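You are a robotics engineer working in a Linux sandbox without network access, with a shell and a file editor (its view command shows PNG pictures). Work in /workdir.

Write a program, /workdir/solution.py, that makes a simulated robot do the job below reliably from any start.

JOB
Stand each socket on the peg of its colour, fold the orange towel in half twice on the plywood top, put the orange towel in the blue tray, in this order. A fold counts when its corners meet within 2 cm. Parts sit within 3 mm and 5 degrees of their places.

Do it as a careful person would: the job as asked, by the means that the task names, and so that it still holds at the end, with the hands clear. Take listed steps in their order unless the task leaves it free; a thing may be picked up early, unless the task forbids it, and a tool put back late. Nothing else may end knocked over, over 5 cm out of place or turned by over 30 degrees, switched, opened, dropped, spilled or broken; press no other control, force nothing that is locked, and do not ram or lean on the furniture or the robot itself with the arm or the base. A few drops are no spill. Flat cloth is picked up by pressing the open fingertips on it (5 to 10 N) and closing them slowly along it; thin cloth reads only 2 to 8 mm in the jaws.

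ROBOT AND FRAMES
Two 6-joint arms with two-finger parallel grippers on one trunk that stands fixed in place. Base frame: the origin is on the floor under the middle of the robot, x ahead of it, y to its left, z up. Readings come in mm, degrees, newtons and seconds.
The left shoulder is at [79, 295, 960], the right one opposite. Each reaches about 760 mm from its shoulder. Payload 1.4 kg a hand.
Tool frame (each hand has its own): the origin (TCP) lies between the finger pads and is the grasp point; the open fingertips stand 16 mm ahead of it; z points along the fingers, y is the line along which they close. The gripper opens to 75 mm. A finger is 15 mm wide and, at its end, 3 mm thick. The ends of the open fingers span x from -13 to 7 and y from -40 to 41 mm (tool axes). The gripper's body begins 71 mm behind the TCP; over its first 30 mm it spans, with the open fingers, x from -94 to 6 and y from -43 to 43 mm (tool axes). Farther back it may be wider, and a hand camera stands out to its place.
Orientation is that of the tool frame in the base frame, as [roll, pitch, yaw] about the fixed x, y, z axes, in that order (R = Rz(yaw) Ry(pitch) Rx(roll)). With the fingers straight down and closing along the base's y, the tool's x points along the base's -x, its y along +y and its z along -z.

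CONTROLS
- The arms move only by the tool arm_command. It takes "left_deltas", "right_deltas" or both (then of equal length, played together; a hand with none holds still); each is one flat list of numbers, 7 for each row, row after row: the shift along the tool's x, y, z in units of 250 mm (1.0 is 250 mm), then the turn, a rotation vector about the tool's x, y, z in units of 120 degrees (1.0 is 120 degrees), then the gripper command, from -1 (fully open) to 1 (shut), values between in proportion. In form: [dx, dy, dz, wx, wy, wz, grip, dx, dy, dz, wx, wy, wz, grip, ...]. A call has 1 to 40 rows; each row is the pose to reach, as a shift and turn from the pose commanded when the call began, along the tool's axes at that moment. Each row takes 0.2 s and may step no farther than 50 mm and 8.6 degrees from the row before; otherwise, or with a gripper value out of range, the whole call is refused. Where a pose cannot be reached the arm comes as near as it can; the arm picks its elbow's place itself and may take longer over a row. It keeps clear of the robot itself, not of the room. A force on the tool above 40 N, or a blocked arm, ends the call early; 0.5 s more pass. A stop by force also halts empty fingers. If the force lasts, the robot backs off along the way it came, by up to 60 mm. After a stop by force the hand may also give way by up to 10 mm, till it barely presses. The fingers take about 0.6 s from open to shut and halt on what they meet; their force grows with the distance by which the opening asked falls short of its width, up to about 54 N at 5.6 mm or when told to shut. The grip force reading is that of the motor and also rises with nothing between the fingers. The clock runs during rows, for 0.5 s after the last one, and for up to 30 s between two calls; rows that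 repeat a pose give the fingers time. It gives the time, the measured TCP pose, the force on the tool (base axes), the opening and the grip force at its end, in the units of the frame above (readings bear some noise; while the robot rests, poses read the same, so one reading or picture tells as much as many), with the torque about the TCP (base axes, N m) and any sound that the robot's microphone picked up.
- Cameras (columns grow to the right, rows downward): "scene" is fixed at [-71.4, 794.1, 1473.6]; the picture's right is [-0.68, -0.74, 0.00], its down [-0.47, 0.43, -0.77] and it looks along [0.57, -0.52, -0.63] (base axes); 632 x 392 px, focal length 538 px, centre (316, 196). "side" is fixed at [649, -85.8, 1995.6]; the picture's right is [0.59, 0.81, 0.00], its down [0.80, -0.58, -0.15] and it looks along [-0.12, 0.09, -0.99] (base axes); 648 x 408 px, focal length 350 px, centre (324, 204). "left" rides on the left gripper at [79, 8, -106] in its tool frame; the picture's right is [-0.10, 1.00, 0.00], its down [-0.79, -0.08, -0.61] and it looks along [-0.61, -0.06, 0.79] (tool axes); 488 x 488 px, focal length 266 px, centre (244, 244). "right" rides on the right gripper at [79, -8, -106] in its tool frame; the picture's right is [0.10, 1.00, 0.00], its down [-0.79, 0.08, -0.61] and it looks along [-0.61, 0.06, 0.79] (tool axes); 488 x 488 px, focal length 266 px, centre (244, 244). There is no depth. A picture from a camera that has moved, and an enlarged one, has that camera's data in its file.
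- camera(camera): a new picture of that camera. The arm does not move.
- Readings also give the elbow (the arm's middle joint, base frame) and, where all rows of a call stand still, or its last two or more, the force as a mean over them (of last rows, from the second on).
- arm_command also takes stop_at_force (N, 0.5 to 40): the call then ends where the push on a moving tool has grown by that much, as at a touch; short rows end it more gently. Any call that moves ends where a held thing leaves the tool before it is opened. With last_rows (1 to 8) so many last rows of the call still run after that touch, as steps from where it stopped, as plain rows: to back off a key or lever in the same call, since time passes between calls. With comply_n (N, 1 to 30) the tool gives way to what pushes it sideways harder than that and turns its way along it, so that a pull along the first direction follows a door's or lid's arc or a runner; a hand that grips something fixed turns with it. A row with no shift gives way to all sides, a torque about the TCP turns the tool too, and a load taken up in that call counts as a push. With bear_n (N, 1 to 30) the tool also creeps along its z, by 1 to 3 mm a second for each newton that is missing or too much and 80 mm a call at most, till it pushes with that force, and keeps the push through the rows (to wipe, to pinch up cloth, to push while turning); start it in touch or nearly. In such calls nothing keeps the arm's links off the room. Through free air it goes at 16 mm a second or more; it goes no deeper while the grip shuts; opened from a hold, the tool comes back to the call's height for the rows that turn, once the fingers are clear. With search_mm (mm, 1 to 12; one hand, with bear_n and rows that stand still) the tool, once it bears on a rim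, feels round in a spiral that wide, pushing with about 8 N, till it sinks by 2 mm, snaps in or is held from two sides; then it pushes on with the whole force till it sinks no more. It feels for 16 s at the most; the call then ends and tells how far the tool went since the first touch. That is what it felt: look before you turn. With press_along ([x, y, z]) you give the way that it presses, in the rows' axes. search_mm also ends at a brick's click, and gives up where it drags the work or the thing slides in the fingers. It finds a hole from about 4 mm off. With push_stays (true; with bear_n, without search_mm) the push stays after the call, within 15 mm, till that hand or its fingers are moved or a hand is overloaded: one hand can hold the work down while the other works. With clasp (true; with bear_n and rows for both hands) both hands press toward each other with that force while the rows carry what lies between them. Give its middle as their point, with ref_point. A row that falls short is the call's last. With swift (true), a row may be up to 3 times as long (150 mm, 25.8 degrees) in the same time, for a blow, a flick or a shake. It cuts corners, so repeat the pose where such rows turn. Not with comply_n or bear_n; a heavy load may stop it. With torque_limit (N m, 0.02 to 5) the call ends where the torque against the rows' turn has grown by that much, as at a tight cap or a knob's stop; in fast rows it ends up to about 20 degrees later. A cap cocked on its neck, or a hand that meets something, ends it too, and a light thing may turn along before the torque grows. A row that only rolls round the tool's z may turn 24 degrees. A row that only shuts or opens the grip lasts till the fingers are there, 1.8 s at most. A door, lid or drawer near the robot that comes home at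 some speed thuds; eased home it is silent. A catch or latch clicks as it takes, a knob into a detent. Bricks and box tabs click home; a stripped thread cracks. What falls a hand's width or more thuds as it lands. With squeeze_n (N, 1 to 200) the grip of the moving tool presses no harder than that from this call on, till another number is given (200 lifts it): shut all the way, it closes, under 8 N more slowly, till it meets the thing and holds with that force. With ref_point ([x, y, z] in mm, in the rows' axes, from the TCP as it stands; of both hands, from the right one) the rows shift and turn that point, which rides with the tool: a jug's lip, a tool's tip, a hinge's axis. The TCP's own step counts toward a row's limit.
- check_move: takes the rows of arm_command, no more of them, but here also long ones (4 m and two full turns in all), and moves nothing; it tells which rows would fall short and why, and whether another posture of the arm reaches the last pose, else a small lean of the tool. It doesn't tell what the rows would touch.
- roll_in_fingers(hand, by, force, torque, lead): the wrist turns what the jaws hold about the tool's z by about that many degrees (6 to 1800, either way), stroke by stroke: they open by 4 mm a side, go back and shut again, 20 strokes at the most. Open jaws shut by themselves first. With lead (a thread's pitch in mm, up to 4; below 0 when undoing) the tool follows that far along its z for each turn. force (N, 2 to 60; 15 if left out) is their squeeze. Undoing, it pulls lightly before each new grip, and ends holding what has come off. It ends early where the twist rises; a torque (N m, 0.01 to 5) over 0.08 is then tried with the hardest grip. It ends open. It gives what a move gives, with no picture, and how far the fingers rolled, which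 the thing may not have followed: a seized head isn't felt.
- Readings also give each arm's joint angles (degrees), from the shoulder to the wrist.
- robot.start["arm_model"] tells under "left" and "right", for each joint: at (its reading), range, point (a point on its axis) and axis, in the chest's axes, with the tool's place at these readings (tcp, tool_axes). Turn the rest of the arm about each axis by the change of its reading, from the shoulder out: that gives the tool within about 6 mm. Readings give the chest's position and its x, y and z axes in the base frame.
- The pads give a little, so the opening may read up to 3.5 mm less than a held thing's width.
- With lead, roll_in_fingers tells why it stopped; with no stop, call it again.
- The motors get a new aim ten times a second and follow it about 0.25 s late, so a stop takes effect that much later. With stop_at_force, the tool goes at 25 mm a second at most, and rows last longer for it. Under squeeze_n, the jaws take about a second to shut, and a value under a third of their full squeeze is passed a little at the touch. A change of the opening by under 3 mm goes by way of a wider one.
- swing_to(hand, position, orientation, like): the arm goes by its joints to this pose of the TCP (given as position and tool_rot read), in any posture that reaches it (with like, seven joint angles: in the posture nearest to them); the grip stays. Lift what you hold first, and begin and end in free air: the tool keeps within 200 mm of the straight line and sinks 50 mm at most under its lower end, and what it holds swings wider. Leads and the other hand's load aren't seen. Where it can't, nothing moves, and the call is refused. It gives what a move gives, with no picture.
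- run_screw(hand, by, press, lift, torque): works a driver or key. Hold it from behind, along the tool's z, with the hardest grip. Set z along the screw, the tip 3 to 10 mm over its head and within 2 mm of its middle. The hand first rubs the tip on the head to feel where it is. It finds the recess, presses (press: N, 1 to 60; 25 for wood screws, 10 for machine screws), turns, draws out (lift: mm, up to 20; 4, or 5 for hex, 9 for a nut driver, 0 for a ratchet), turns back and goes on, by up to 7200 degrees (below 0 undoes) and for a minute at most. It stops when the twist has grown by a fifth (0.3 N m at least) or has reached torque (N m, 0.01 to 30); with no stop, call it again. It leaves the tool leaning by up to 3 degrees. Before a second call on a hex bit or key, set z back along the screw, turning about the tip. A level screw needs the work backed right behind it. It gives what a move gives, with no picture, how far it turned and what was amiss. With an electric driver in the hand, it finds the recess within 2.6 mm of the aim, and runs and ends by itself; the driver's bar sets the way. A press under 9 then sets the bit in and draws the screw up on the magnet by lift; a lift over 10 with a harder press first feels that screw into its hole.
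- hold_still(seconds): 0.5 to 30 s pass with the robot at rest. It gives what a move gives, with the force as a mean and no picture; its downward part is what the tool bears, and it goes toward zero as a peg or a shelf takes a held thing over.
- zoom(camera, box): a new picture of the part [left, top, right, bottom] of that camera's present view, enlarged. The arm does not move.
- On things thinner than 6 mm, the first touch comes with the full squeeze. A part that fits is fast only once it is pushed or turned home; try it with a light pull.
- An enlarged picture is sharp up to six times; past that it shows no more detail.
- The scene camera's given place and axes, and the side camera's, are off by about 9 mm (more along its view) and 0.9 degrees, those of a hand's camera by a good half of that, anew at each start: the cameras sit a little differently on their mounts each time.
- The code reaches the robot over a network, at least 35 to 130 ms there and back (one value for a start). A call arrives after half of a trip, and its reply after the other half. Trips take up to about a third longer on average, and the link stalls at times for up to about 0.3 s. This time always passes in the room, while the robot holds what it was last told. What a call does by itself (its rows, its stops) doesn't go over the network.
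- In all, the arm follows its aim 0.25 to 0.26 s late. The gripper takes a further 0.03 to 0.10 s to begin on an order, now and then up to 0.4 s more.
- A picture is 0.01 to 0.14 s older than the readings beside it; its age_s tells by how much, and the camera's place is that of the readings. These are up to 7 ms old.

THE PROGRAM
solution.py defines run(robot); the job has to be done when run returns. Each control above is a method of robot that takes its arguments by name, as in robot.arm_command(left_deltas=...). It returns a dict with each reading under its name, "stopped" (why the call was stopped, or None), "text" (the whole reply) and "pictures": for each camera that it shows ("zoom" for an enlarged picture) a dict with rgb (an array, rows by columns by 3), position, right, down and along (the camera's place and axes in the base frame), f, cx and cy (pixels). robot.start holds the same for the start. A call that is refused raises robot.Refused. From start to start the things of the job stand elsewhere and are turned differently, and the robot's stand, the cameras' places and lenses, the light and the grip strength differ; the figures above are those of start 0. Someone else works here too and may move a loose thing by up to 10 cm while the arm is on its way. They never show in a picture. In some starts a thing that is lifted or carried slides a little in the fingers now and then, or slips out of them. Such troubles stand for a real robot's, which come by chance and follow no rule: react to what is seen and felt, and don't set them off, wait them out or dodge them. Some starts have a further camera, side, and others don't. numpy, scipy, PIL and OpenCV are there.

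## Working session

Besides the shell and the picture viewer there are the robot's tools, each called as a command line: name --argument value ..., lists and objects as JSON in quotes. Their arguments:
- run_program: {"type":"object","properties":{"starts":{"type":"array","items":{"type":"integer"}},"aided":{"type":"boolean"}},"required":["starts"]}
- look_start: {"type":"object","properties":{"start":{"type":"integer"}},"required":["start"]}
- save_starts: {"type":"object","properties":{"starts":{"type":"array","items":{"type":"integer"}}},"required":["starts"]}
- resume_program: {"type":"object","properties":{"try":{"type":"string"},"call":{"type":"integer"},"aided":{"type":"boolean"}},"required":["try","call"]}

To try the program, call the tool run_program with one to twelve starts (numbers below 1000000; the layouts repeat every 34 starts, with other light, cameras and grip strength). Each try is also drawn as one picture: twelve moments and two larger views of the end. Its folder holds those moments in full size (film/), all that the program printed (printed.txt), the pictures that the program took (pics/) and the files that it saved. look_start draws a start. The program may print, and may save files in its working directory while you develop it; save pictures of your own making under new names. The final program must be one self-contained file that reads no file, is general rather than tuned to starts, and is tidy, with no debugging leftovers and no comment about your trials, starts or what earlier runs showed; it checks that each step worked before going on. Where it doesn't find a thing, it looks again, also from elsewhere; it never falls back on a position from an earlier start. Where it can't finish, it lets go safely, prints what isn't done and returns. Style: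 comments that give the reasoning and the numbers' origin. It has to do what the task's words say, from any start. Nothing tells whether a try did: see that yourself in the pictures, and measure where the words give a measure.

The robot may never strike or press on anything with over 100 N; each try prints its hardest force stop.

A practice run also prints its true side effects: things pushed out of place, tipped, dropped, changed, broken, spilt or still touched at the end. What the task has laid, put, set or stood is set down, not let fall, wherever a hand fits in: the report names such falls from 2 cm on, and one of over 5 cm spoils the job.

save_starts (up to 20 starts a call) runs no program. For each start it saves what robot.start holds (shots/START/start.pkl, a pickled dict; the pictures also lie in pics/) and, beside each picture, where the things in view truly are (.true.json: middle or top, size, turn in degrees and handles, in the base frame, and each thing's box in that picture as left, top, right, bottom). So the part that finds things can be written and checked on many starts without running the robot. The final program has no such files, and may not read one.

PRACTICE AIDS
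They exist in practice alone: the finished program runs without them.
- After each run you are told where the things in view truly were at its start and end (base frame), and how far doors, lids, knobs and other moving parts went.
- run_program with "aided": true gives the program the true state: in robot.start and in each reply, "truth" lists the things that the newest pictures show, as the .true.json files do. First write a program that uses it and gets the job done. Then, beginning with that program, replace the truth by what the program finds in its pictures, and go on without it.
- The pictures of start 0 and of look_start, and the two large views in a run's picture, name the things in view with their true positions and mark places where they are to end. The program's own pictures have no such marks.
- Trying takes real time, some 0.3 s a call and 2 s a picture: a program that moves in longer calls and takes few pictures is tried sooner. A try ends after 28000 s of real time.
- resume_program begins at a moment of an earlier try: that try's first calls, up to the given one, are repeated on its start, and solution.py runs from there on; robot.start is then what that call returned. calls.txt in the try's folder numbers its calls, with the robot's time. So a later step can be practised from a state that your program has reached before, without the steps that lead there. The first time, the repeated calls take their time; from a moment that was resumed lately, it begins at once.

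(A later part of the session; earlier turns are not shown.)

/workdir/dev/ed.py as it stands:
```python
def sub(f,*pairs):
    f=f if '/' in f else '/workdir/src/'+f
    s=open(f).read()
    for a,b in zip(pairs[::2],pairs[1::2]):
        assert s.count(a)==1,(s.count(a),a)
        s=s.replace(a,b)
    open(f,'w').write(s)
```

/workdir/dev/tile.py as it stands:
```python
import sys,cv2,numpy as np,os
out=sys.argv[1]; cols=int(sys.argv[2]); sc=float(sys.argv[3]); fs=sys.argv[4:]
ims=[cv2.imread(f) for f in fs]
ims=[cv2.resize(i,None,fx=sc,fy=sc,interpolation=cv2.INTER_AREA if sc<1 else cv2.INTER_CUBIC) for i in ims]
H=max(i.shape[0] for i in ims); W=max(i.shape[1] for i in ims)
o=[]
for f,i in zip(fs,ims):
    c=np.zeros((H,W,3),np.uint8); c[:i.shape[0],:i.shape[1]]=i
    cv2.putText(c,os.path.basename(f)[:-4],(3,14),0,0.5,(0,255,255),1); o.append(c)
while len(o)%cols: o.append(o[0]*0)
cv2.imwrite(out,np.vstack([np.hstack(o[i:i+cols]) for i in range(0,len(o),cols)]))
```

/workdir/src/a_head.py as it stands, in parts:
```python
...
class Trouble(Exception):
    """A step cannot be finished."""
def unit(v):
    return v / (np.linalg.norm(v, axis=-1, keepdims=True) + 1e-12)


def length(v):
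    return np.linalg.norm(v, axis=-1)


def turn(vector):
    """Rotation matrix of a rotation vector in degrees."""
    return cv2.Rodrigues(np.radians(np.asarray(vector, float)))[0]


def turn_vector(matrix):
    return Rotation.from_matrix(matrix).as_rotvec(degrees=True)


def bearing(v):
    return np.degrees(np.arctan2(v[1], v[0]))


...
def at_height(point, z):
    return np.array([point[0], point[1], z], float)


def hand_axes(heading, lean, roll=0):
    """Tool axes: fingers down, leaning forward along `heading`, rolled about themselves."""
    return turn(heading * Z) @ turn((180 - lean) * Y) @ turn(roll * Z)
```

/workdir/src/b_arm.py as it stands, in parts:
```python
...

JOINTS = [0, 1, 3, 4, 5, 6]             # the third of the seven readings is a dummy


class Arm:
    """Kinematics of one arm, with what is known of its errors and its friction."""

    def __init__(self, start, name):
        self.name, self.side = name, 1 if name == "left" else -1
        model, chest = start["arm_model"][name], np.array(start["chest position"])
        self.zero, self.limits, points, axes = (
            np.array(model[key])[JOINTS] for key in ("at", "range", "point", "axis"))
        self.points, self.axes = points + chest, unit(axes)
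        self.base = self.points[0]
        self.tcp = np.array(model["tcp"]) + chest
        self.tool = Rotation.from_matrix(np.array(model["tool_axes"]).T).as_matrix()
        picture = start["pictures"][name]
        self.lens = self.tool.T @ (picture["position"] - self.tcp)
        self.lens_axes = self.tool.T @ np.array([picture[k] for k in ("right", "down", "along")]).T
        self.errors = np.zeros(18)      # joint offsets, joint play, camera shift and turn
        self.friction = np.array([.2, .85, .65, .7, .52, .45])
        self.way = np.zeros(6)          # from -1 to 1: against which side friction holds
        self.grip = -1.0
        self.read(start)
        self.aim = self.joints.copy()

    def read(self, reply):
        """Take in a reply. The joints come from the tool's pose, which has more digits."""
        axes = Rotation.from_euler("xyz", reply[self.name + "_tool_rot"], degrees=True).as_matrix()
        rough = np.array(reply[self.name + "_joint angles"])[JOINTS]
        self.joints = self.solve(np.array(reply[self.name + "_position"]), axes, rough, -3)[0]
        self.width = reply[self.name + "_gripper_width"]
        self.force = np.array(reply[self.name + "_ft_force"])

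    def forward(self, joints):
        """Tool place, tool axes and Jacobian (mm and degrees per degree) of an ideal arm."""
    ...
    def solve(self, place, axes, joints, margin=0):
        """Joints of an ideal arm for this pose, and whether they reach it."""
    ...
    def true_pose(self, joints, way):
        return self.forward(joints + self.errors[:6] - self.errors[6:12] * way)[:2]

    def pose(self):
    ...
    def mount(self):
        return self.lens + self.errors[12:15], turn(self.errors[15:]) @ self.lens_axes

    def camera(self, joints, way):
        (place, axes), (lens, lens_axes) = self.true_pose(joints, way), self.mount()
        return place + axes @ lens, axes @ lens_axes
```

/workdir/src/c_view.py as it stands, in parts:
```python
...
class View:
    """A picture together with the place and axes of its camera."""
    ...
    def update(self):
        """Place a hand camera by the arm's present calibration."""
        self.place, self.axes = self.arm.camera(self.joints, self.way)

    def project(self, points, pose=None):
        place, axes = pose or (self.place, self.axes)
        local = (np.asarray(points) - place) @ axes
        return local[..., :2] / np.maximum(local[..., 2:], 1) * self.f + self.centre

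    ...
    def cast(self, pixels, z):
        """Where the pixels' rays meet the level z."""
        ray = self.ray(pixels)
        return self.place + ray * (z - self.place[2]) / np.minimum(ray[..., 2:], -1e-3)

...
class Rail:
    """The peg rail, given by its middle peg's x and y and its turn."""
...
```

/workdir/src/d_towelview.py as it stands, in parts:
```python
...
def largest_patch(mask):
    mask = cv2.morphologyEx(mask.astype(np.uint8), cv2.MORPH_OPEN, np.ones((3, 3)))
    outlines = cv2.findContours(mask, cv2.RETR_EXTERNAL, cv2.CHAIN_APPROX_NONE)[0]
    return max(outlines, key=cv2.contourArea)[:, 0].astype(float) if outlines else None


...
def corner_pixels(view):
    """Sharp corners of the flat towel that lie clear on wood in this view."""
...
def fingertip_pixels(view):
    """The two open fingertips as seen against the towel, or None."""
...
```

```bash
cd /workdir/dev; python3 - <<'E'
from ed import sub
sub('b_arm.py',"""is a dummy
""","""is a dummy
# Degrees per joint. FRICTION is how far a moving joint trails its command (a first guess,
# learnt on the way); PLAY is how far the link then trails the motor's reading.
FRICTION = np.array([.2, .85, .65, .7, .52, .45])
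PLAY = np.array([.14, 0, 0, 0, .06, .06])
SAG = np.array([0, .0014, 0, 0, 0, 0])  # degrees per mm of reach: the shoulder bends unread
STIFFNESS = np.array([80, 80, 80, 10, 10, 10])
""","np.zeros(18)      # joint offsets, joint play, camera shift and turn","np.zeros(12)      # joint offsets, then the camera's shift and turn on its mount",
"np.array([.2, .85, .65, .7, .52, .45])\n        self.way","FRICTION.copy()\n        self.way",
"""        return self.forward(joints + self.errors[:6] - self.errors[6:12] * way)[:2]
""","""        return self.forward(joints + self.bend(self.forward(joints)[0]) - PLAY * way)[:2]

    def bend(self, place):
        \"\"\"True joint angles less their readings.\"\"\"
        return self.errors[:6] + SAG * (length((place - self.base)[:2]) - 400)

    def joints_for(self, place, axes, near=None, margin=1):
        \"\"\"The readings at which the tool truly has this pose, and whether it can.\"\"\"
        bend = self.bend(place)
        if near is None:
            near = np.array([-self.side * bearing(place - self.base), 35, 85, 40, 90, 0])
        joints, reached = self.solve(place, axes, near + bend, -8)
        within = np.clip(joints - bend, self.limits[:, 0] + margin, self.limits[:, 1] - margin)
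        return within, reached and np.allclose(within, joints - bend) and within[2] > 3 * margin

    def reaches(self, place, axes):
        return self.joints_for(place, axes, margin=5)[1]
""","self.errors[12:15], turn(self.errors[15:])","self.errors[6:9], turn(self.errors[9:])")
E
cat > ../src/e_rig.py <<'E'
# ---------------------------------------------------------------- moving and looking

def between(first, second, share):
    """The pose this share of the way from one pose to another."""
    return (first[0] + share * (second[0] - first[0]),
            turn(share * turn_vector(second[1] @ first[1].T)) @ first[1])


def steps_between(first, second, mm, degrees):
    return int(max(length(second[0] - first[0]) / mm,
                   length(turn_vector(second[1] @ first[1].T)) / degrees)) + 1


def grip_for(opening):
    return float(np.clip(1 - 2 * opening / 75, -1, 1))


class Rig:
    """The robot, commanded in true poses."""

    def __init__(self, robot):
        self.robot = robot
        self.left, self.right = self.arms = [Arm(robot.start, name) for name in ("left", "right")]
        self.fixed = [name for name in ("scene", "side") if name in robot.start["pictures"]]

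    def send(self, aims, **options):
        """Play lists of joint aims, {arm: aims}, of equal length. Gives why it stopped, or None."""
        poses = {arm: [arm.forward(arm.aim)[:2]] for arm in aims}
        for row in zip(*aims.values()):
            ends = {arm: (poses[arm][-1], arm.forward(aim)[:2]) for arm, aim in zip(aims, row)}
            count = max(steps_between(*pair, 48, 8.2) for pair in ends.values())    # a row's limits
            for arm, pair in ends.items():
                poses[arm] += [between(*pair, (k + 1) / count) for k in range(count)]
        for first in range(0, len(poses[arm]) - 1, 40):
            deltas = {}
            for arm, chain in poses.items():
                (origin, frame), *rows = chain[first:first + 41]
                deltas[arm.name + "_deltas"] = [
                    float(value) for place, axes in rows for value in
                    (*frame.T @ (place - origin) / 250, *turn_vector(frame.T @ axes) / 120, arm.grip)]
            reply = self.robot.arm_command(**deltas, **options)
            for arm in self.arms:
                arm.read(reply)
            if reply["stopped"]:
                break
        for arm in aims:
            arm.aim = arm.joints + arm.friction * arm.way if reply["stopped"] else aims[arm][-1]
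        return reply["stopped"]

    def follow(self, paths, step=35, free=True):
        """Move through lists of true poses, {arm: poses}, at `step` mm a row.

        Each joint's aim leads by its friction. After a move through `free` air, what is
        left over corrects that figure, and the next move starts from where the arm is.
        """
        tracks = {arm: [arm.joints - PLAY * arm.way] for arm in paths}
        last = {arm: arm.pose() for arm in paths}
        for row in zip(*paths.values()):
            count = max(steps_between(last[arm], pose, step, min(6.5, step / 2.5))
                        for arm, pose in zip(paths, row))
            for arm, pose in zip(paths, row):
                for k in range(count):
                    tracks[arm].append(arm.joints_for(*between(last[arm], pose, (k + 1) / count),
                                                      tracks[arm][-1])[0])
                last[arm] = pose
        return self.play(tracks, free)

    def play(self, tracks, free):
        aims, before = {arm: [] for arm in tracks}, {arm: arm.way for arm in tracks}
        for arm, track in tracks.items():
            for earlier, joints in zip(track, track[1:]):
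                arm.way = np.clip(arm.way + (joints - earlier) / .05, -1, 1)
                aims[arm].append(joints + (arm.friction + PLAY) * arm.way)
        stopped = self.send(aims)
        if free and not stopped:
            for arm, track in tracks.items():
                short = np.clip(track[-1] + PLAY * arm.way - arm.joints, -.6, .6)
                arm.friction = np.clip(arm.friction + .08 * short * (arm.way - before[arm]),
                                       .4 * FRICTION, 1.7 * FRICTION)
                arm.aim = arm.joints + arm.friction * arm.way
        return stopped

    def move(self, arm, place, axes, step=35, free=True):
        return self.follow({arm: [(place, axes)]}, step, free)

    def settle(self, poses, within=1.0, onward=-Z):
        """Bring tools, {arm: pose}, to within about a mm, ready to go on along `onward`.

        Friction is only predictable in a joint that has just moved. So every joint steps
        back a little and runs up to its angle from the side that it will go on from.
        """
        for attempt in range(4):
            tracks = {}
            for arm, (place, axes) in poses.items():
                if attempt and length(arm.pose()[0] - place) < within:
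                    continue
                goal = arm.joints_for(place, axes, arm.joints)[0]
                ahead = arm.joints_for(place + 10 * onward, axes, goal)[0] - goal
                back = goal - np.where(ahead < -.02, -1, 1) * [.2, .4, .4, .5, .4, .4]
                tracks[arm] = [arm.joints - PLAY * arm.way, back, back, (back + goal) / 2, goal]
            if not tracks or self.play(tracks, True):
                return

    def open_to(self, openings, rows=3, **options):
        """Set the fingers, {arm: mm}, and leave the arms' aims as they are."""
        for arm, opening in openings.items():
            arm.grip = grip_for(opening)
        return self.send({arm: [arm.aim] * rows for arm in openings}, **options)

    def look(self, arm, at=None, zoom=1):
        """A hand camera's picture, enlarged round the point `at` if one is given."""
        if at is None:
            return View(self.robot.camera(camera=arm.name)["pictures"][arm.name], arm)
        whole = View(self.robot.start["pictures"][arm.name], arm)
        half = whole.size / 2 / zoom
        middle = np.clip(whole.project(at), half, whole.size - half)
        box = [int(round(edge)) for edge in (*middle - half, *middle + half)]
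        return View(self.robot.zoom(camera=arm.name, box=box)["pictures"]["zoom"], arm)

    def rest_pose(self, arm):
        """High over the table's front, on the arm's own side, clear of everything."""
        return at_height(arm.base + 220 * X + 30 * arm.side * Y, TABLE + 235), hand_axes(0, 15)

    def rest(self, *arms):
        self.follow({arm: [self.rest_pose(arm)] for arm in arms})

    def view_pose(self, arm, target, distance, lean, swing=0, roll=0, above=24):
        """A pose that shows `target` so many degrees above the picture's middle, clear of
        the fingers. A hand that leans more reaches farther, so it leans as it must."""
        lens, lens_axes = arm.mount()
        sight = lens_axes @ turn(above * X) @ Z
        for nearer in (1, .85, .7):
            for more in (0, 5, 10, -5, 15, -10, 20, 25, 30, 40):
                axes = hand_axes(bearing(target - arm.base) + swing, lean + more, roll)
                place = target - axes @ (lens + nearer * distance * sight)
                if place[0] > 200 and place[2] > TABLE + 85 and arm.reaches(place, axes):
                    return place, axes
        return self.rest_pose(arm)

    def look_at(self, arm, target, distance, lean, swing=0, roll=0, above=24, zoom=1):
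        self.move(arm, *self.view_pose(arm, target, distance, lean, swing, roll, above))
        return self.look(arm, target if zoom > 1 else None, zoom)


# ---------------------------------------------------------------- calibration

# How large the errors tend to be: joint offsets (degrees), camera shift (mm) and turn.
ERROR_SPREAD = np.array([.6, .6, .6, 1.5, 1.5, 3.5, 7, 4, 7, .35, .35, .35])


def calibrate(arm, tips, sightings, rail=None):
    """Fit the arm's errors so that all its views agree on what lies on the table.

    `tips` is a view with its fingertip pixels, which tie the camera to the fingers.
    `sightings` are (view, {name: pixel}); a name is ("label", k) on the rail, or
    (kind, k, z) for a point of unknown place at the height z. Gives the rail, those
    points, and the typical misfit in standard deviations.
    """
    casts = {}
    for view, seen in sightings:
        for name in seen:
            if name[0] != "label":
                casts.setdefault(name, []).append(view.cast(seen[name], name[2])[:2])
    x = np.r_[arm.errors, rail.pose if rail else np.zeros(3),
              np.ravel([np.median(points, 0) for points in casts.values()])]

    def unpack(v):
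        arm.errors = v[:12]
        places = {name: at_height(xy, name[2]) for name, xy in zip(casts, v[15:].reshape(-1, 2))}
        return {**places, **{("label", k): p for k, p in enumerate(Rail(v[12:15]).labels)}}

    def misfit(view, seen, places, nudge=0):
        pose = arm.camera(view.joints + nudge, view.way)
        return (view.project([places[name] for name in seen], pose) - list(seen.values())).ravel()

    # Besides 0.5 px on each point, each view has about 0.12 degrees of chance in each joint.
    weights, places = [], unpack(x)
    for view, seen in sightings:
        chance = np.array([misfit(view, seen, places, .12 * e) - misfit(view, seen, places) for e in np.eye(6)])
        values, vectors = np.linalg.eigh(chance.T @ chance + .25 * np.eye(2 * len(seen)))
        weights.append(vectors / np.sqrt(values) @ vectors.T)

    def residuals(v):
        places = unpack(v)
        return np.concatenate([w @ misfit(*s, places) for w, s in zip(weights, sightings)] + [
            (tips[0].project(FINGERTIPS, arm.mount()) - tips[1]).ravel() * 400 / tips[0].f,
            v[:12] / ERROR_SPREAD])
    x = least_squares(residuals, x, loss="soft_l1", f_scale=3, max_nfev=15).x
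    result = least_squares(residuals, x, loss="cauchy", f_scale=2.5, max_nfev=10)
    places = unpack(result.x)
    for view, _ in sightings:
        view.update()
    return Rail(result.x[12:15]), places, np.percentile(abs(result.fun), 85)


E
cat > ../src/f_survey.py <<'E'
# ---------------------------------------------------------------- first look round

def patch_on_table(view, mask):
    """The outline of a mask's largest patch within the arms' reach, and its area."""
    grid = np.stack(np.meshgrid(*map(np.arange, view.size)), -1)
    places = view.cast(grid, TABLE)
    outline = largest_patch(mask & (abs(places[..., 0] - 520) < 360) & (abs(places[..., 1]) < 850))
    if outline is None:
        return None, 0
    outline = view.cast(outline, TABLE + 1)
    return outline, cv2.contourArea(outline[:, :2].astype(np.float32))


def middle_of(points):
    return at_height(cv2.minAreaRect(points[:, :2].astype(np.float32))[0], TABLE)


def look_round(rig):
    """Views of the table: first the fixed cameras', then the hands' as they sweep it."""
    for name in rig.fixed:
        yield View(rig.robot.camera(camera=name)["pictures"][name])
    for arm in (rig.right, rig.left):
        for heading in (40, 0, -30):
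            yield rig.look_at(arm, at_height(arm.base + turn(-arm.side * heading * Z) @ X * 520, TABLE), 420, 20)
        rig.rest(arm)


def find_roughly(rig, mask_of, area, name):
    """The middle of the patch that has about this area, to a few cm."""
    best = None, 0
    for view in look_round(rig):
        best = max(best, patch_on_table(view, mask_of(view)), key=lambda patch: patch[1])
        if best[1] > .7 * area:
            break
    if best[1] < .2 * area:
        raise Trouble(f"the {name} is nowhere to be seen")
    return middle_of(best[0])


def see_fingertips(rig, arm, towel):
    rig.open_to({arm: 75})
    for distance, swing in ((340, 0), (300, 20), (300, -20)):
        rig.move(arm, *rig.view_pose(arm, towel, distance, 10, swing, above=7))
        place, axes = arm.pose()
        view = rig.look(arm, place + axes @ FINGERTIPS.mean(0), 2)
        pixels = fingertip_pixels(view)
        if pixels is not None:
            return view, pixels
    raise Trouble(f"the {arm.name} fingertips cannot be made out")


def name_corners(view, known):
    """The towel's corners in a view, named after the nearest of those seen so far."""
    seen = {}
    for pixel in corner_pixels(view):
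        place = view.cast(pixel, TABLE + 1.5)
        if not known or length(np.array(known) - place).min() > 120:
            known.append(place)
        seen["corner", int(length(np.array(known) - place).argmin()), TABLE + 1.5] = pixel
    return seen


def towel_views(rig, arm, towel):
    """Views of the towel from postures that differ in every joint."""
    return [rig.look_at(arm, towel, distance, lean, swing * arm.side, roll * arm.side, 20)
            for distance, lean, swing, roll in
            ((440, 10, 0, 0), (420, 25, 30, 0), (400, 5, 0, 50), (400, 20, -25, 0), (400, 5, 0, -50))]


def calibrate_on_towel(rig, arm, towel):
    tips, known = see_fingertips(rig, arm, towel), []
    views = towel_views(rig, arm, towel)
    sightings = [(view, name_corners(view, known)) for view in views]
    return calibrate(arm, tips, [s for s in sightings if s[1]])


E
cat > dbg.py <<'E'
import pickle
LOG=[]
class Spy:
    def __init__(s,robot): s.r=robot; s.start=robot.start; s.Refused=robot.Refused; s.last=robot.start; s.n=0; s.tr={}; s.note(robot.start)
    def note(s,r):
        for t in r.get('truth') or []: s.tr[t['name']]=t
    def __getattr__(s,k):
        def f(**kw):
            r=getattr(s.r,k)(**kw); s.n+=1; s.note(r)
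            if 't' in r: s.last=r
            if r.get('stopped'): print('  [call %d stopped: %s]'%(s.n,r['stopped']))
            return r
        return f
_vi=View.__init__
def _init(self,picture,arm=None):
    _vi(self,picture,arm)
    if not any(picture is p for p in SPY.start['pictures'].values()):
        LOG.append(dict(n=SPY.n,picture=picture,place=self.place,axes=self.axes,arm=arm and arm.name,joints=arm and arm.joints.copy(),way=arm and arm.way.copy(),errors=arm and arm.errors.copy(),width=arm and arm.width,pose=arm and arm.pose(),truth=dict(SPY.tr)))
View.__init__=_init
np.set_printoptions(precision=1,suppress=True,linewidth=200)
def spy(robot):
    global SPY
    SPY=Spy(robot); return SPY
def dump(): pickle.dump((SPY.start,LOG),open('log.pkl','wb'))
def snap(at,half=120,cam='scene'):
    v=View(SPY.start['pictures'][cam]); u=v.project(np.array(at,float)); h=half*v.f/length(v.place-at)
    hh=np.array([h*1.6,h]); u=np.clip(u,hh,v.size-hh)
    View(SPY.zoom(camera=cam,box=[int(x) for x in (*(u-hh),*(u+hh))])['pictures']['zoom'])
def own():
    SPY.hold_still(seconds=0.5); t=SPY.tr['orange towel']; return np.array(t['own_corners'])
def tw(tag):
    c=own(); t=SPY.tr['orange towel']; print(SPY.n,tag,c.astype(int).tolist(),t.get('lies_open'),t.get('top_z'),{k:v for k,v in t.items() if k not in('name','centre','corners','own_corners','lies_open','top_z','box')}); return c
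E
cat > mk.sh <<'E'
#!/bin/bash
# usage: mk.sh experiment.py
cd /workdir; cat src/[a-y]_*.py dev/dbg.py dev/$1 > solution.py; python3 -m py_compile solution.py; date
E
chmod +x mk.sh; cat > e4.py <<'E'
def run(robot):
    rig=Rig(spy(robot))
    try:
        rig.rest(*rig.arms)
        towel=find_roughly(rig,cloth_mask,117000,'towel'); print(towel)
        for arm in rig.arms:
            _,pl,m=calibrate_on_towel(rig,arm,towel); print(arm.errors.round(2).tolist(),m,[p for k,p in pl.items() if k[0]=='corner'],arm.friction.round(2).tolist()); rig.rest(arm)
        C=tw('start'); arm=rig.right
        R=hand_axes(7,25); u=unit(C[0]-C[1]); v=unit(C[2]-C[1])
        tip=at_height(C[1]+30*u+15*v,TABLE); p=tip-R@[5,0,16]
        arm.grip=grip_for(40); rig.move(arm,p+30*Z,R); print('err',arm.pose()[0]-p)
        n=SPY.n; rig.settle({arm:(p+12*Z,R)}); print('settled',SPY.n-n,arm.pose()[0]-p); rig.look(arm)
        q0=arm.joints_for(p+12*Z,R,arm.joints)[0]; a0=arm.aim.copy()
        for dz in range(3,52,3):
            rig.send({arm:[a0+arm.joints_for(p+(12-dz)*Z,R,arm.joints)[0]-q0]*3})
            print(12-dz,arm.pose()[0]-p,arm.force,SPY.last['right_torque'],(arm.aim-arm.joints).round(2).tolist())
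            if abs(arm.force[2])>9: break
        rig.look(arm,tip,2.5); snap(tip,60)
        for w in (30,20,10,0):
            rig.open_to({arm:w}); print(w,arm.width,arm.pose()[0]-p,arm.force); rig.look(arm,tip,2.5)
        tw('pinched'); snap(tip,60)
        rig.move(arm,p+40*Z,R,10); print(arm.width,arm.pose()[0]-p,arm.force); rig.look(arm); snap(tip,60); tw('lifted')
        rig.move(arm,p+100*Z+100*v,R,10); print(arm.width,arm.force); rig.look(arm); snap(tip+100*v,150); tw('lifted')
    finally: dump()
E
./mk.sh e4.py
```

```text
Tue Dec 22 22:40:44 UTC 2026
```

run_program --starts '[1]' --aided true

```text
start 1: the program ran to its end; ended at 80 s after 64 calls; force stops 0; side effects: shop towel is still touched; picture: runs/006_start1/film.png
truly, at the start (base frame, mm): orange banded socket middle [438.0, 337.0, 754.0], turned -89.0 degrees; purple banded socket middle [406.0, 266.0, 754.0], turned 160.0 degrees; yellow banded socket middle [514.0, 394.0, 754.0], turned -169.0 degrees; green banded socket middle [535.0, 225.0, 754.0], turned -122.0 degrees; blue banded socket middle [474.0, 550.0, 754.0], turned 178.0 degrees; red banded socket middle [522.0, 310.0, 754.0], turned -94.0 degrees; white banded socket middle [530.0, 502.0, 754.0], turned -23.0 degrees; orange towel middle [580.0, 15.0, 736.0], its own corners [[400.0, 179.0, 736.0], [445.0, -188.0, 736.0], [760.0, -150.0, 736.0], [714.0, 217.0, 736.0]], 99% lying open; plywood top top [630.0, 30.0, 735.0], turned -90.0 degrees; blue tray top [576.0, -365.0, 739.0], turned -92.0 degrees
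truly, at the end (base frame, mm): orange banded socket middle [438.0, 337.0, 754.0], turned -89.0 degrees; purple banded socket middle [406.0, 266.0, 754.0], turned 160.0 degrees; yellow banded socket middle [514.0, 394.0, 754.0], turned -169.0 degrees; green banded socket middle [535.0, 225.0, 754.0], turned -122.0 degrees; blue banded socket middle [474.0, 550.0, 754.0], turned 178.0 degrees; red banded socket middle [522.0, 310.0, 754.0], turned -94.0 degrees; white banded socket middle [530.0, 502.0, 754.0], turned -23.0 degrees; orange towel middle [587.0, -6.0, 750.0], its own corners [[384.0, 116.0, 738.0], [557.0, -145.0, 816.0], [756.0, -165.0, 736.0], [690.0, 206.0, 736.0]], 80% lying open; plywood top top [630.0, 30.0, 735.0], turned -90.0 degrees; blue tray top [576.0, -365.0, 739.0], turned -92.0 degrees; blue tray middle [576.0, -365.0, 750.0], turned -92.0 degrees
[584.7  -3.  735. ]
[0.0, -0.14, -0.26, -2.66, -0.02, -1.28, -4.09, -4.77, 1.01, -0.07, -0.16, 0.05] 0.4381837553318037 [array([ 458.5, -191.3,  736.5]), array([ 772.4, -148.1,  736.5]), array([719.2, 220.6, 736.5])] [0.22, 0.81, 0.52, 0.56, 0.43, 0.38]
[-0.0, -0.09, -0.04, 0.19, 3.06, -0.8, 1.24, -0.53, 4.16, 0.06, -0.33, 0.24] 0.5873543482681254 [array([ 768.3, -163.3,  736.5]), array([719.1, 209. , 736.5]), array([405.1, 165.4, 736.5])] [0.2, 0.85, 0.53, 0.72, 0.42, 0.46]
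31 start [[400, 179, 736], [445, -188, 736], [760, -150, 736], [714, 217, 736]] 0.99 749.0 {}
err [ 1.7  0.4 29.9]
settled 1 [-0.3 -0.5 11.8]
9 [-1.7 -0.8  8.2] [ 0.5 -0.8  0.9] [0.05, 0.03, 0.02] [0.3, 0.89, 0.16, -0.54, 0.56, 0.62]
6 [-1.9 -0.9  5.7] [0.4 0.1 0.7] [0.02, 0.07, 0.05] [0.3, 1.0, 0.11, -0.6, 0.56, 0.62]
3 [-1.8 -0.7  2.4] [-0.6 -0.6  2.2] [-0.06, 0.02, 0.0] [0.29, 0.88, 0.28, -0.74, 0.58, 0.6]
0 [-0.7 -0.4  2.2] [-0.2  0.2  3.3] [-0.05, 0.07, 0.02] [0.3, 1.28, 0.29, -0.85, 0.57, 0.56]
-3 [0.9 0.3 1.8] [-1.5  0.2  4.5] [-0.09, 0.05, 0.03] [0.25, 1.61, 0.38, -0.88, 0.46, 0.55]
-6 [1.9 0.5 1.3] [-2.4 -0.9  5.6] [-0.13, 0.07, -0.01] [0.16, 1.96, 0.43, -1.04, 0.16, 0.5]
-9 [3.1 0.9 1.4] [-2.6 -0.7  6.4] [-0.08, 0.08, 0.0] [0.14, 2.4, 0.5, -1.25, 0.08, 0.51]
-12 [5.2 1.5 0.9] [-2.4 -1.4  8.4] [-0.13, 0.02, 0.0] [0.1, 2.69, 0.57, -1.14, -0.1, 0.44]
-15 [7.3 1.8 0.9] [-3.1 -1.   8.6] [-0.13, 0.06, -0.01] [0.15, 3.08, 0.6, -1.05, -0.14, 0.45]
-18 [10.1  2.4  0.6] [-4.  -1.8 12.7] [-0.2, 0.05, 0.0] [0.14, 3.34, 0.74, -0.88, -0.33, 0.42]
30 30.3 [11.   2.   0.6] [-3.2 -0.7 10.6]
20 20.2 [13.1  2.9  0.8] [-3.5 -1.1 10.9]
10 9.2 [15.4  3.1  0.8] [-1.8 -1.3  8.9]
0 2.6 [15.5  3.5  0.8] [-3.  -1.2 10. ]
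55 pinched [[390, 154, 736], [466, -167, 736], [767, -152, 736], [701, 218, 736]] 0.96 751.0 {}
2.6 [-1.6 -1.  37.6] [-0.6  0.1 -2. ]
60 lifted [[387, 158, 736], [456, -161, 750], [750, -167, 736], [701, 205, 736]] 0.95 784.0 {}
2.6 [-4.9 -0.6 -0.8]
64 lifted [[384, 116, 738], [557, -145, 816], [756, -165, 736], [690, 206, 736]] 0.8 850.0 {}
```

```bash
cd /workdir; D=$(ls -d runs/* | tail -1); cat $D/printed.txt | head -22; python3 dev/tile.py view/a.png 5 0.6 $(ls $D/pics/*.png | tail -12 | tail -10)
```

```text
[584.7  -3.  735. ]
[0.0, -0.14, -0.26, -2.66, -0.02, -1.28, -4.09, -4.77, 1.01, -0.07, -0.16, 0.05] 0.4381837553318037 [array([ 458.5, -191.3,  736.5]), array([ 772.4, -148.1,  736.5]), array([719.2, 220.6, 736.5])] [0.22, 0.81, 0.52, 0.56, 0.43, 0.38]
[-0.0, -0.09, -0.04, 0.19, 3.06, -0.8, 1.24, -0.53, 4.16, 0.06, -0.33, 0.24] 0.5873543482681254 [array([ 768.3, -163.3,  736.5]), array([719.1, 209. , 736.5]), array([405.1, 165.4, 736.5])] [0.2, 0.85, 0.53, 0.72, 0.42, 0.46]
31 start [[400, 179, 736], [445, -188, 736], [760, -150, 736], [714, 217, 736]] 0.99 749.0 {}
err [ 1.7  0.4 29.9]
settled 1 [-0.3 -0.5 11.8]
9 [-1.7 -0.8  8.2] [ 0.5 -0.8  0.9] [0.05, 0.03, 0.02] [0.3, 0.89, 0.16, -0.54, 0.56, 0.62]
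6 [-1.9 -0.9  5.7] [0.4 0.1 0.7] [0.02, 0.07, 0.05] [0.3, 1.0, 0.11, -0.6, 0.56, 0.62]
3 [-1.8 -0.7  2.4] [-0.6 -0.6  2.2] [-0.06, 0.02, 0.0] [0.29, 0.88, 0.28, -0.74, 0.58, 0.6]
0 [-0.7 -0.4  2.2] [-0.2  0.2  3.3] [-0.05, 0.07, 0.02] [0.3, 1.28, 0.29, -0.85, 0.57, 0.56]
-3 [0.9 0.3 1.8] [-1.5  0.2  4.5] [-0.09, 0.05, 0.03] [0.25, 1.61, 0.38, -0.88, 0.46, 0.55]
-6 [1.9 0.5 1.3] [-2.4 -0.9  5.6] [-0.13, 0.07, -0.01] [0.16, 1.96, 0.43, -1.04, 0.16, 0.5]
-9 [3.1 0.9 1.4] [-2.6 -0.7  6.4] [-0.08, 0.08, 0.0] [0.14, 2.4, 0.5, -1.25, 0.08, 0.51]
-12 [5.2 1.5 0.9] [-2.4 -1.4  8.4] [-0.13, 0.02, 0.0] [0.1, 2.69, 0.57, -1.14, -0.1, 0.44]
-15 [7.3 1.8 0.9] [-3.1 -1.   8.6] [-0.13, 0.06, -0.01] [0.15, 3.08, 0.6, -1.05, -0.14, 0.45]
-18 [10.1  2.4  0.6] [-4.  -1.8 12.7] [-0.2, 0.05, 0.0] [0.14, 3.34, 0.74, -0.88, -0.33, 0.42]
30 30.3 [11.   2.   0.6] [-3.2 -0.7 10.6]
20 20.2 [13.1  2.9  0.8] [-3.5 -1.1 10.9]
10 9.2 [15.4  3.1  0.8] [-1.8 -1.3  8.9]
0 2.6 [15.5  3.5  0.8] [-3.  -1.2 10. ]
55 pinched [[390, 154, 736], [466, -167, 736], [767, -152, 736], [701, 218, 736]] 0.96 751.0 {}
2.6 [-1.6 -1.  37.6] [-0.6  0.1 -2. ]
```

View /workdir/view/a.png

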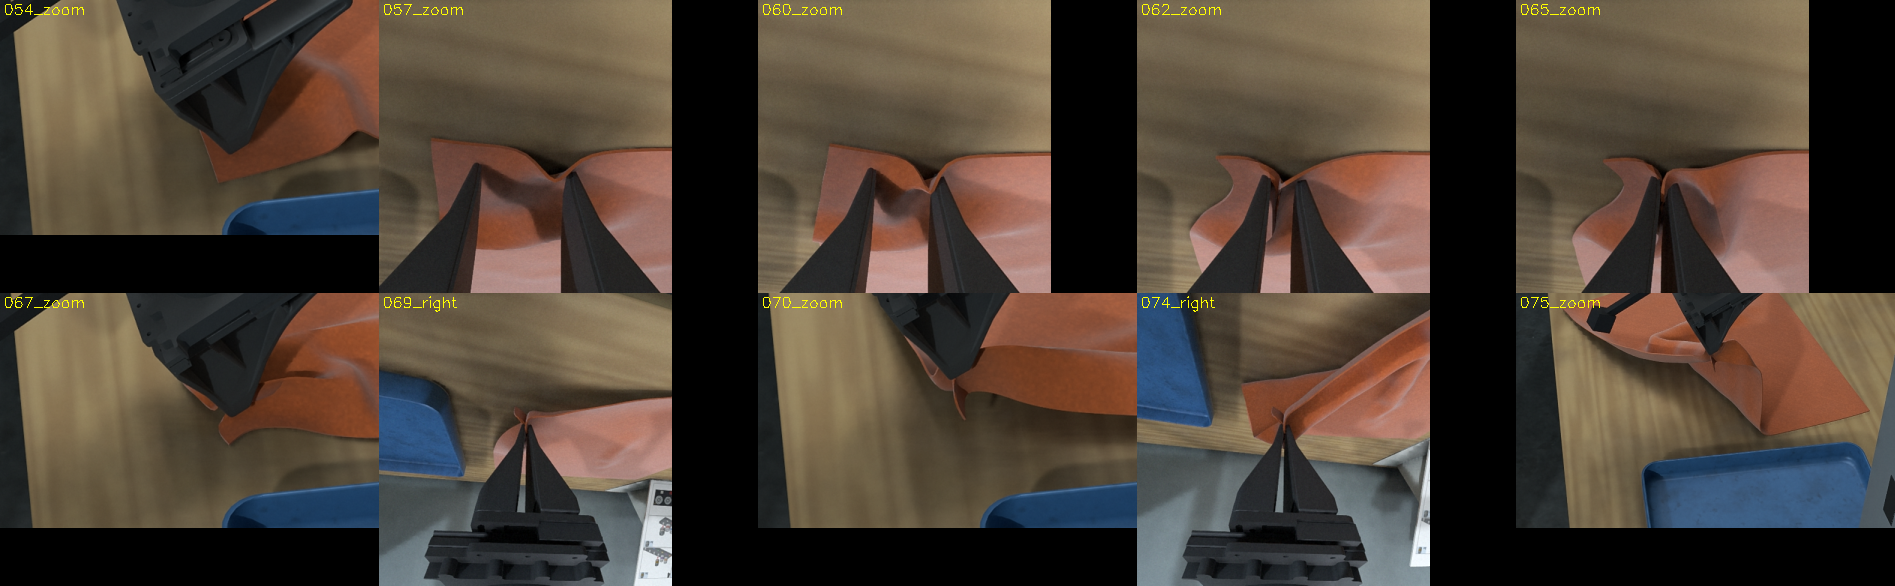

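```bash
cd /workdir && ls && ls src dev runs && cat src/a_head.py src/b_arm.py
```

```text
__pycache__
dev
pics
runs
shots
solution.py
src
start0
view
dev:
ba.pkl
ba.py
ba2.py
ba3.py
base.py
c1.py
dbg.py
e1.py
e2.py
e3.py
e4.py
ed.py
f1.py
g.pkl
k1.py
k2.py
k3.py
k4.py
lib.py
mk.sh
mont.py
summ.py
t1.py
t2.py
tile.py
v1.py
v2.py
vis.py

runs:
003_start0
004_start0
005_start1
005_start16
005_start20
005_start3
005_start7
005_start9
006_start1

src:
a_head.py
b_arm.py
c_view.py
d_towelview.py
e_rig.py
f_survey.py
"""Stand seven sockets on their pegs, fold a towel twice and lay it in a tray."""
import cv2
import numpy as np
from scipy.optimize import least_squares
from scipy.spatial.transform import Rotation

TABLE = 735.0
COLOURS = ("orange", "purple", "yellow", "green", "blue", "red", "white")
HUE = {"orange": (22, 8, .62), "purple": (280, 28, .33), "yellow": (46, 9, .62),
       "green": (125, 40, .3), "blue": (223, 20, .33), "red": (2, 10, .55)}
RADIUS = np.array([10.9, 10.9, 11.4, 12.2, 13.6, 15.3, 16.7])
HEIGHT = 38.0
BAND = (16.0, 28.3)
RAIL_TOP = TABLE + 12.3
PEG_TOP = RAIL_TOP + 15
PEG_Y = np.array([106.8, 72.6, 37.0, 0.0, -38.4, -78.2, -119.4])
LABEL_FROM_PEG = np.array([-31.5, 8.0])
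LABEL_HALF = 6.1

X, Y, Z = np.eye(3)


class Trouble(Exception):
    """A step cannot be finished."""


def unit(v):
    return v / (np.linalg.norm(v, axis=-1, keepdims=True) + 1e-12)


def length(v):
    return np.linalg.norm(v, axis=-1)


def turn(vector):
    """Rotation matrix of a rotation vector in degrees."""
    return cv2.Rodrigues(np.radians(np.asarray(vector, float)))[0]


def turn_vector(matrix):
    return Rotation.from_matrix(matrix).as_rotvec(degrees=True)


def bearing(v):
    return np.degrees(np.arctan2(v[1], v[0]))


def wrap(angle, period=360):
    return (angle + period / 2) % period - period / 2


def at_height(point, z):
    return np.array([point[0], point[1], z], float)


def hand_axes(heading, lean, roll=0):
    """Tool axes: fingers down, leaning forward along `heading`, rolled about themselves."""
    return turn(heading * Z) @ turn((180 - lean) * Y) @ turn(roll * Z)


# ---------------------------------------------------------------- one arm

JOINTS = [0, 1, 3, 4, 5, 6]             # the third of the seven readings is a dummy
# Degrees per joint. FRICTION is how far a moving joint trails its command (a first guess,
# learnt on the way); PLAY is how far the link then trails the motor's reading.
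FRICTION = np.array([.2, .85, .65, .7, .52, .45])
PLAY = np.array([.14, 0, 0, 0, .06, .06])
SAG = np.array([0, .0014, 0, 0, 0, 0])  # degrees per mm of reach: the shoulder bends unread
STIFFNESS = np.array([80, 80, 80, 10, 10, 10])


class Arm:
    """Kinematics of one arm, with what is known of its errors and its friction."""

    def __init__(self, start, name):
        self.name, self.side = name, 1 if name == "left" else -1
        model, chest = start["arm_model"][name], np.array(start["chest position"])
        self.zero, self.limits, points, axes = (
            np.array(model[key])[JOINTS] for key in ("at", "range", "point", "axis"))
        self.points, self.axes = points + chest, unit(axes)
        self.base = self.points[0]
        self.tcp = np.array(model["tcp"]) + chest
        self.tool = Rotation.from_matrix(np.array(model["tool_axes"]).T).as_matrix()
        picture = start["pictures"][name]
        self.lens = self.tool.T @ (picture["position"] - self.tcp)
        self.lens_axes = self.tool.T @ np.array([picture[k] for k in ("right", "down", "along")]).T
        self.errors = np.zeros(12)      # joint offsets, then the camera's shift and turn on its mount
        self.friction = FRICTION.copy()
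        self.way = np.zeros(6)          # from -1 to 1: against which side friction holds
        self.grip = -1.0
        self.read(start)
        self.aim = self.joints.copy()

    def read(self, reply):
        """Take in a reply. The joints come from the tool's pose, which has more digits."""
        axes = Rotation.from_euler("xyz", reply[self.name + "_tool_rot"], degrees=True).as_matrix()
        rough = np.array(reply[self.name + "_joint angles"])[JOINTS]
        self.joints = self.solve(np.array(reply[self.name + "_position"]), axes, rough, -3)[0]
        self.width = reply[self.name + "_gripper_width"]
        self.force = np.array(reply[self.name + "_ft_force"])

    def forward(self, joints):
        """Tool place, tool axes and Jacobian (mm and degrees per degree) of an ideal arm."""
        rotation, shift, points, axes = np.eye(3), np.zeros(3), [], []
        for point, axis, angle in zip(self.points, self.axes, joints - self.zero):
            points.append(rotation @ point + shift)
            axes.append(rotation @ axis)
            rotation = rotation @ turn(axis * angle)
            shift = points[-1] - rotation @ point
        place, axes = rotation @ self.tcp + shift, np.array(axes)
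        return place, rotation @ self.tool, np.vstack([np.radians(np.cross(axes, place - points)).T, axes.T])

    def solve(self, place, axes, joints, margin=0):
        """Joints of an ideal arm for this pose, and whether they reach it."""
        weight = np.array([1, 1, 1, 4, 4, 4])           # a degree counts like 4 mm
        for _ in range(25):
            here, frame, jacobian = self.forward(joints)
            error = np.r_[place - here, turn_vector(axes @ frame.T)] * weight
            if abs(error).max() < .02:
                return joints, True
            jacobian *= weight[:, None]
            step = np.linalg.solve(jacobian.T @ jacobian + .01 * np.eye(6), jacobian.T @ error)
            joints = np.clip(joints + step * min(1, 25 / abs(step).max()),
                             self.limits[:, 0] + margin, self.limits[:, 1] - margin)
        return joints, False

    def true_pose(self, joints, way):
        return self.forward(joints + self.bend(self.forward(joints)[0]) - PLAY * way)[:2]

    def bend(self, place):
        """True joint angles less their readings."""
        return self.errors[:6] + SAG * (length((place - self.base)[:2]) - 400)

    def joints_for(self, place, axes, near=None, margin=1):
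        """The readings at which the tool truly has this pose, and whether it can."""
        bend = self.bend(place)
        if near is None:
            near = np.array([-self.side * bearing(place - self.base), 35, 85, 40, 90, 0])
        joints, reached = self.solve(place, axes, near + bend, -8)
        within = np.clip(joints - bend, self.limits[:, 0] + margin, self.limits[:, 1] - margin)
        return within, reached and np.allclose(within, joints - bend) and within[2] > 3 * margin

    def reaches(self, place, axes):
        return self.joints_for(place, axes, margin=5)[1]

    def pose(self):
        """Where the tool truly is."""
        return self.true_pose(self.joints, self.way)

    def mount(self):
        return self.lens + self.errors[6:9], turn(self.errors[9:]) @ self.lens_axes

    def camera(self, joints, way):
        (place, axes), (lens, lens_axes) = self.true_pose(joints, way), self.mount()
        return place + axes @ lens, axes @ lens_axes
```

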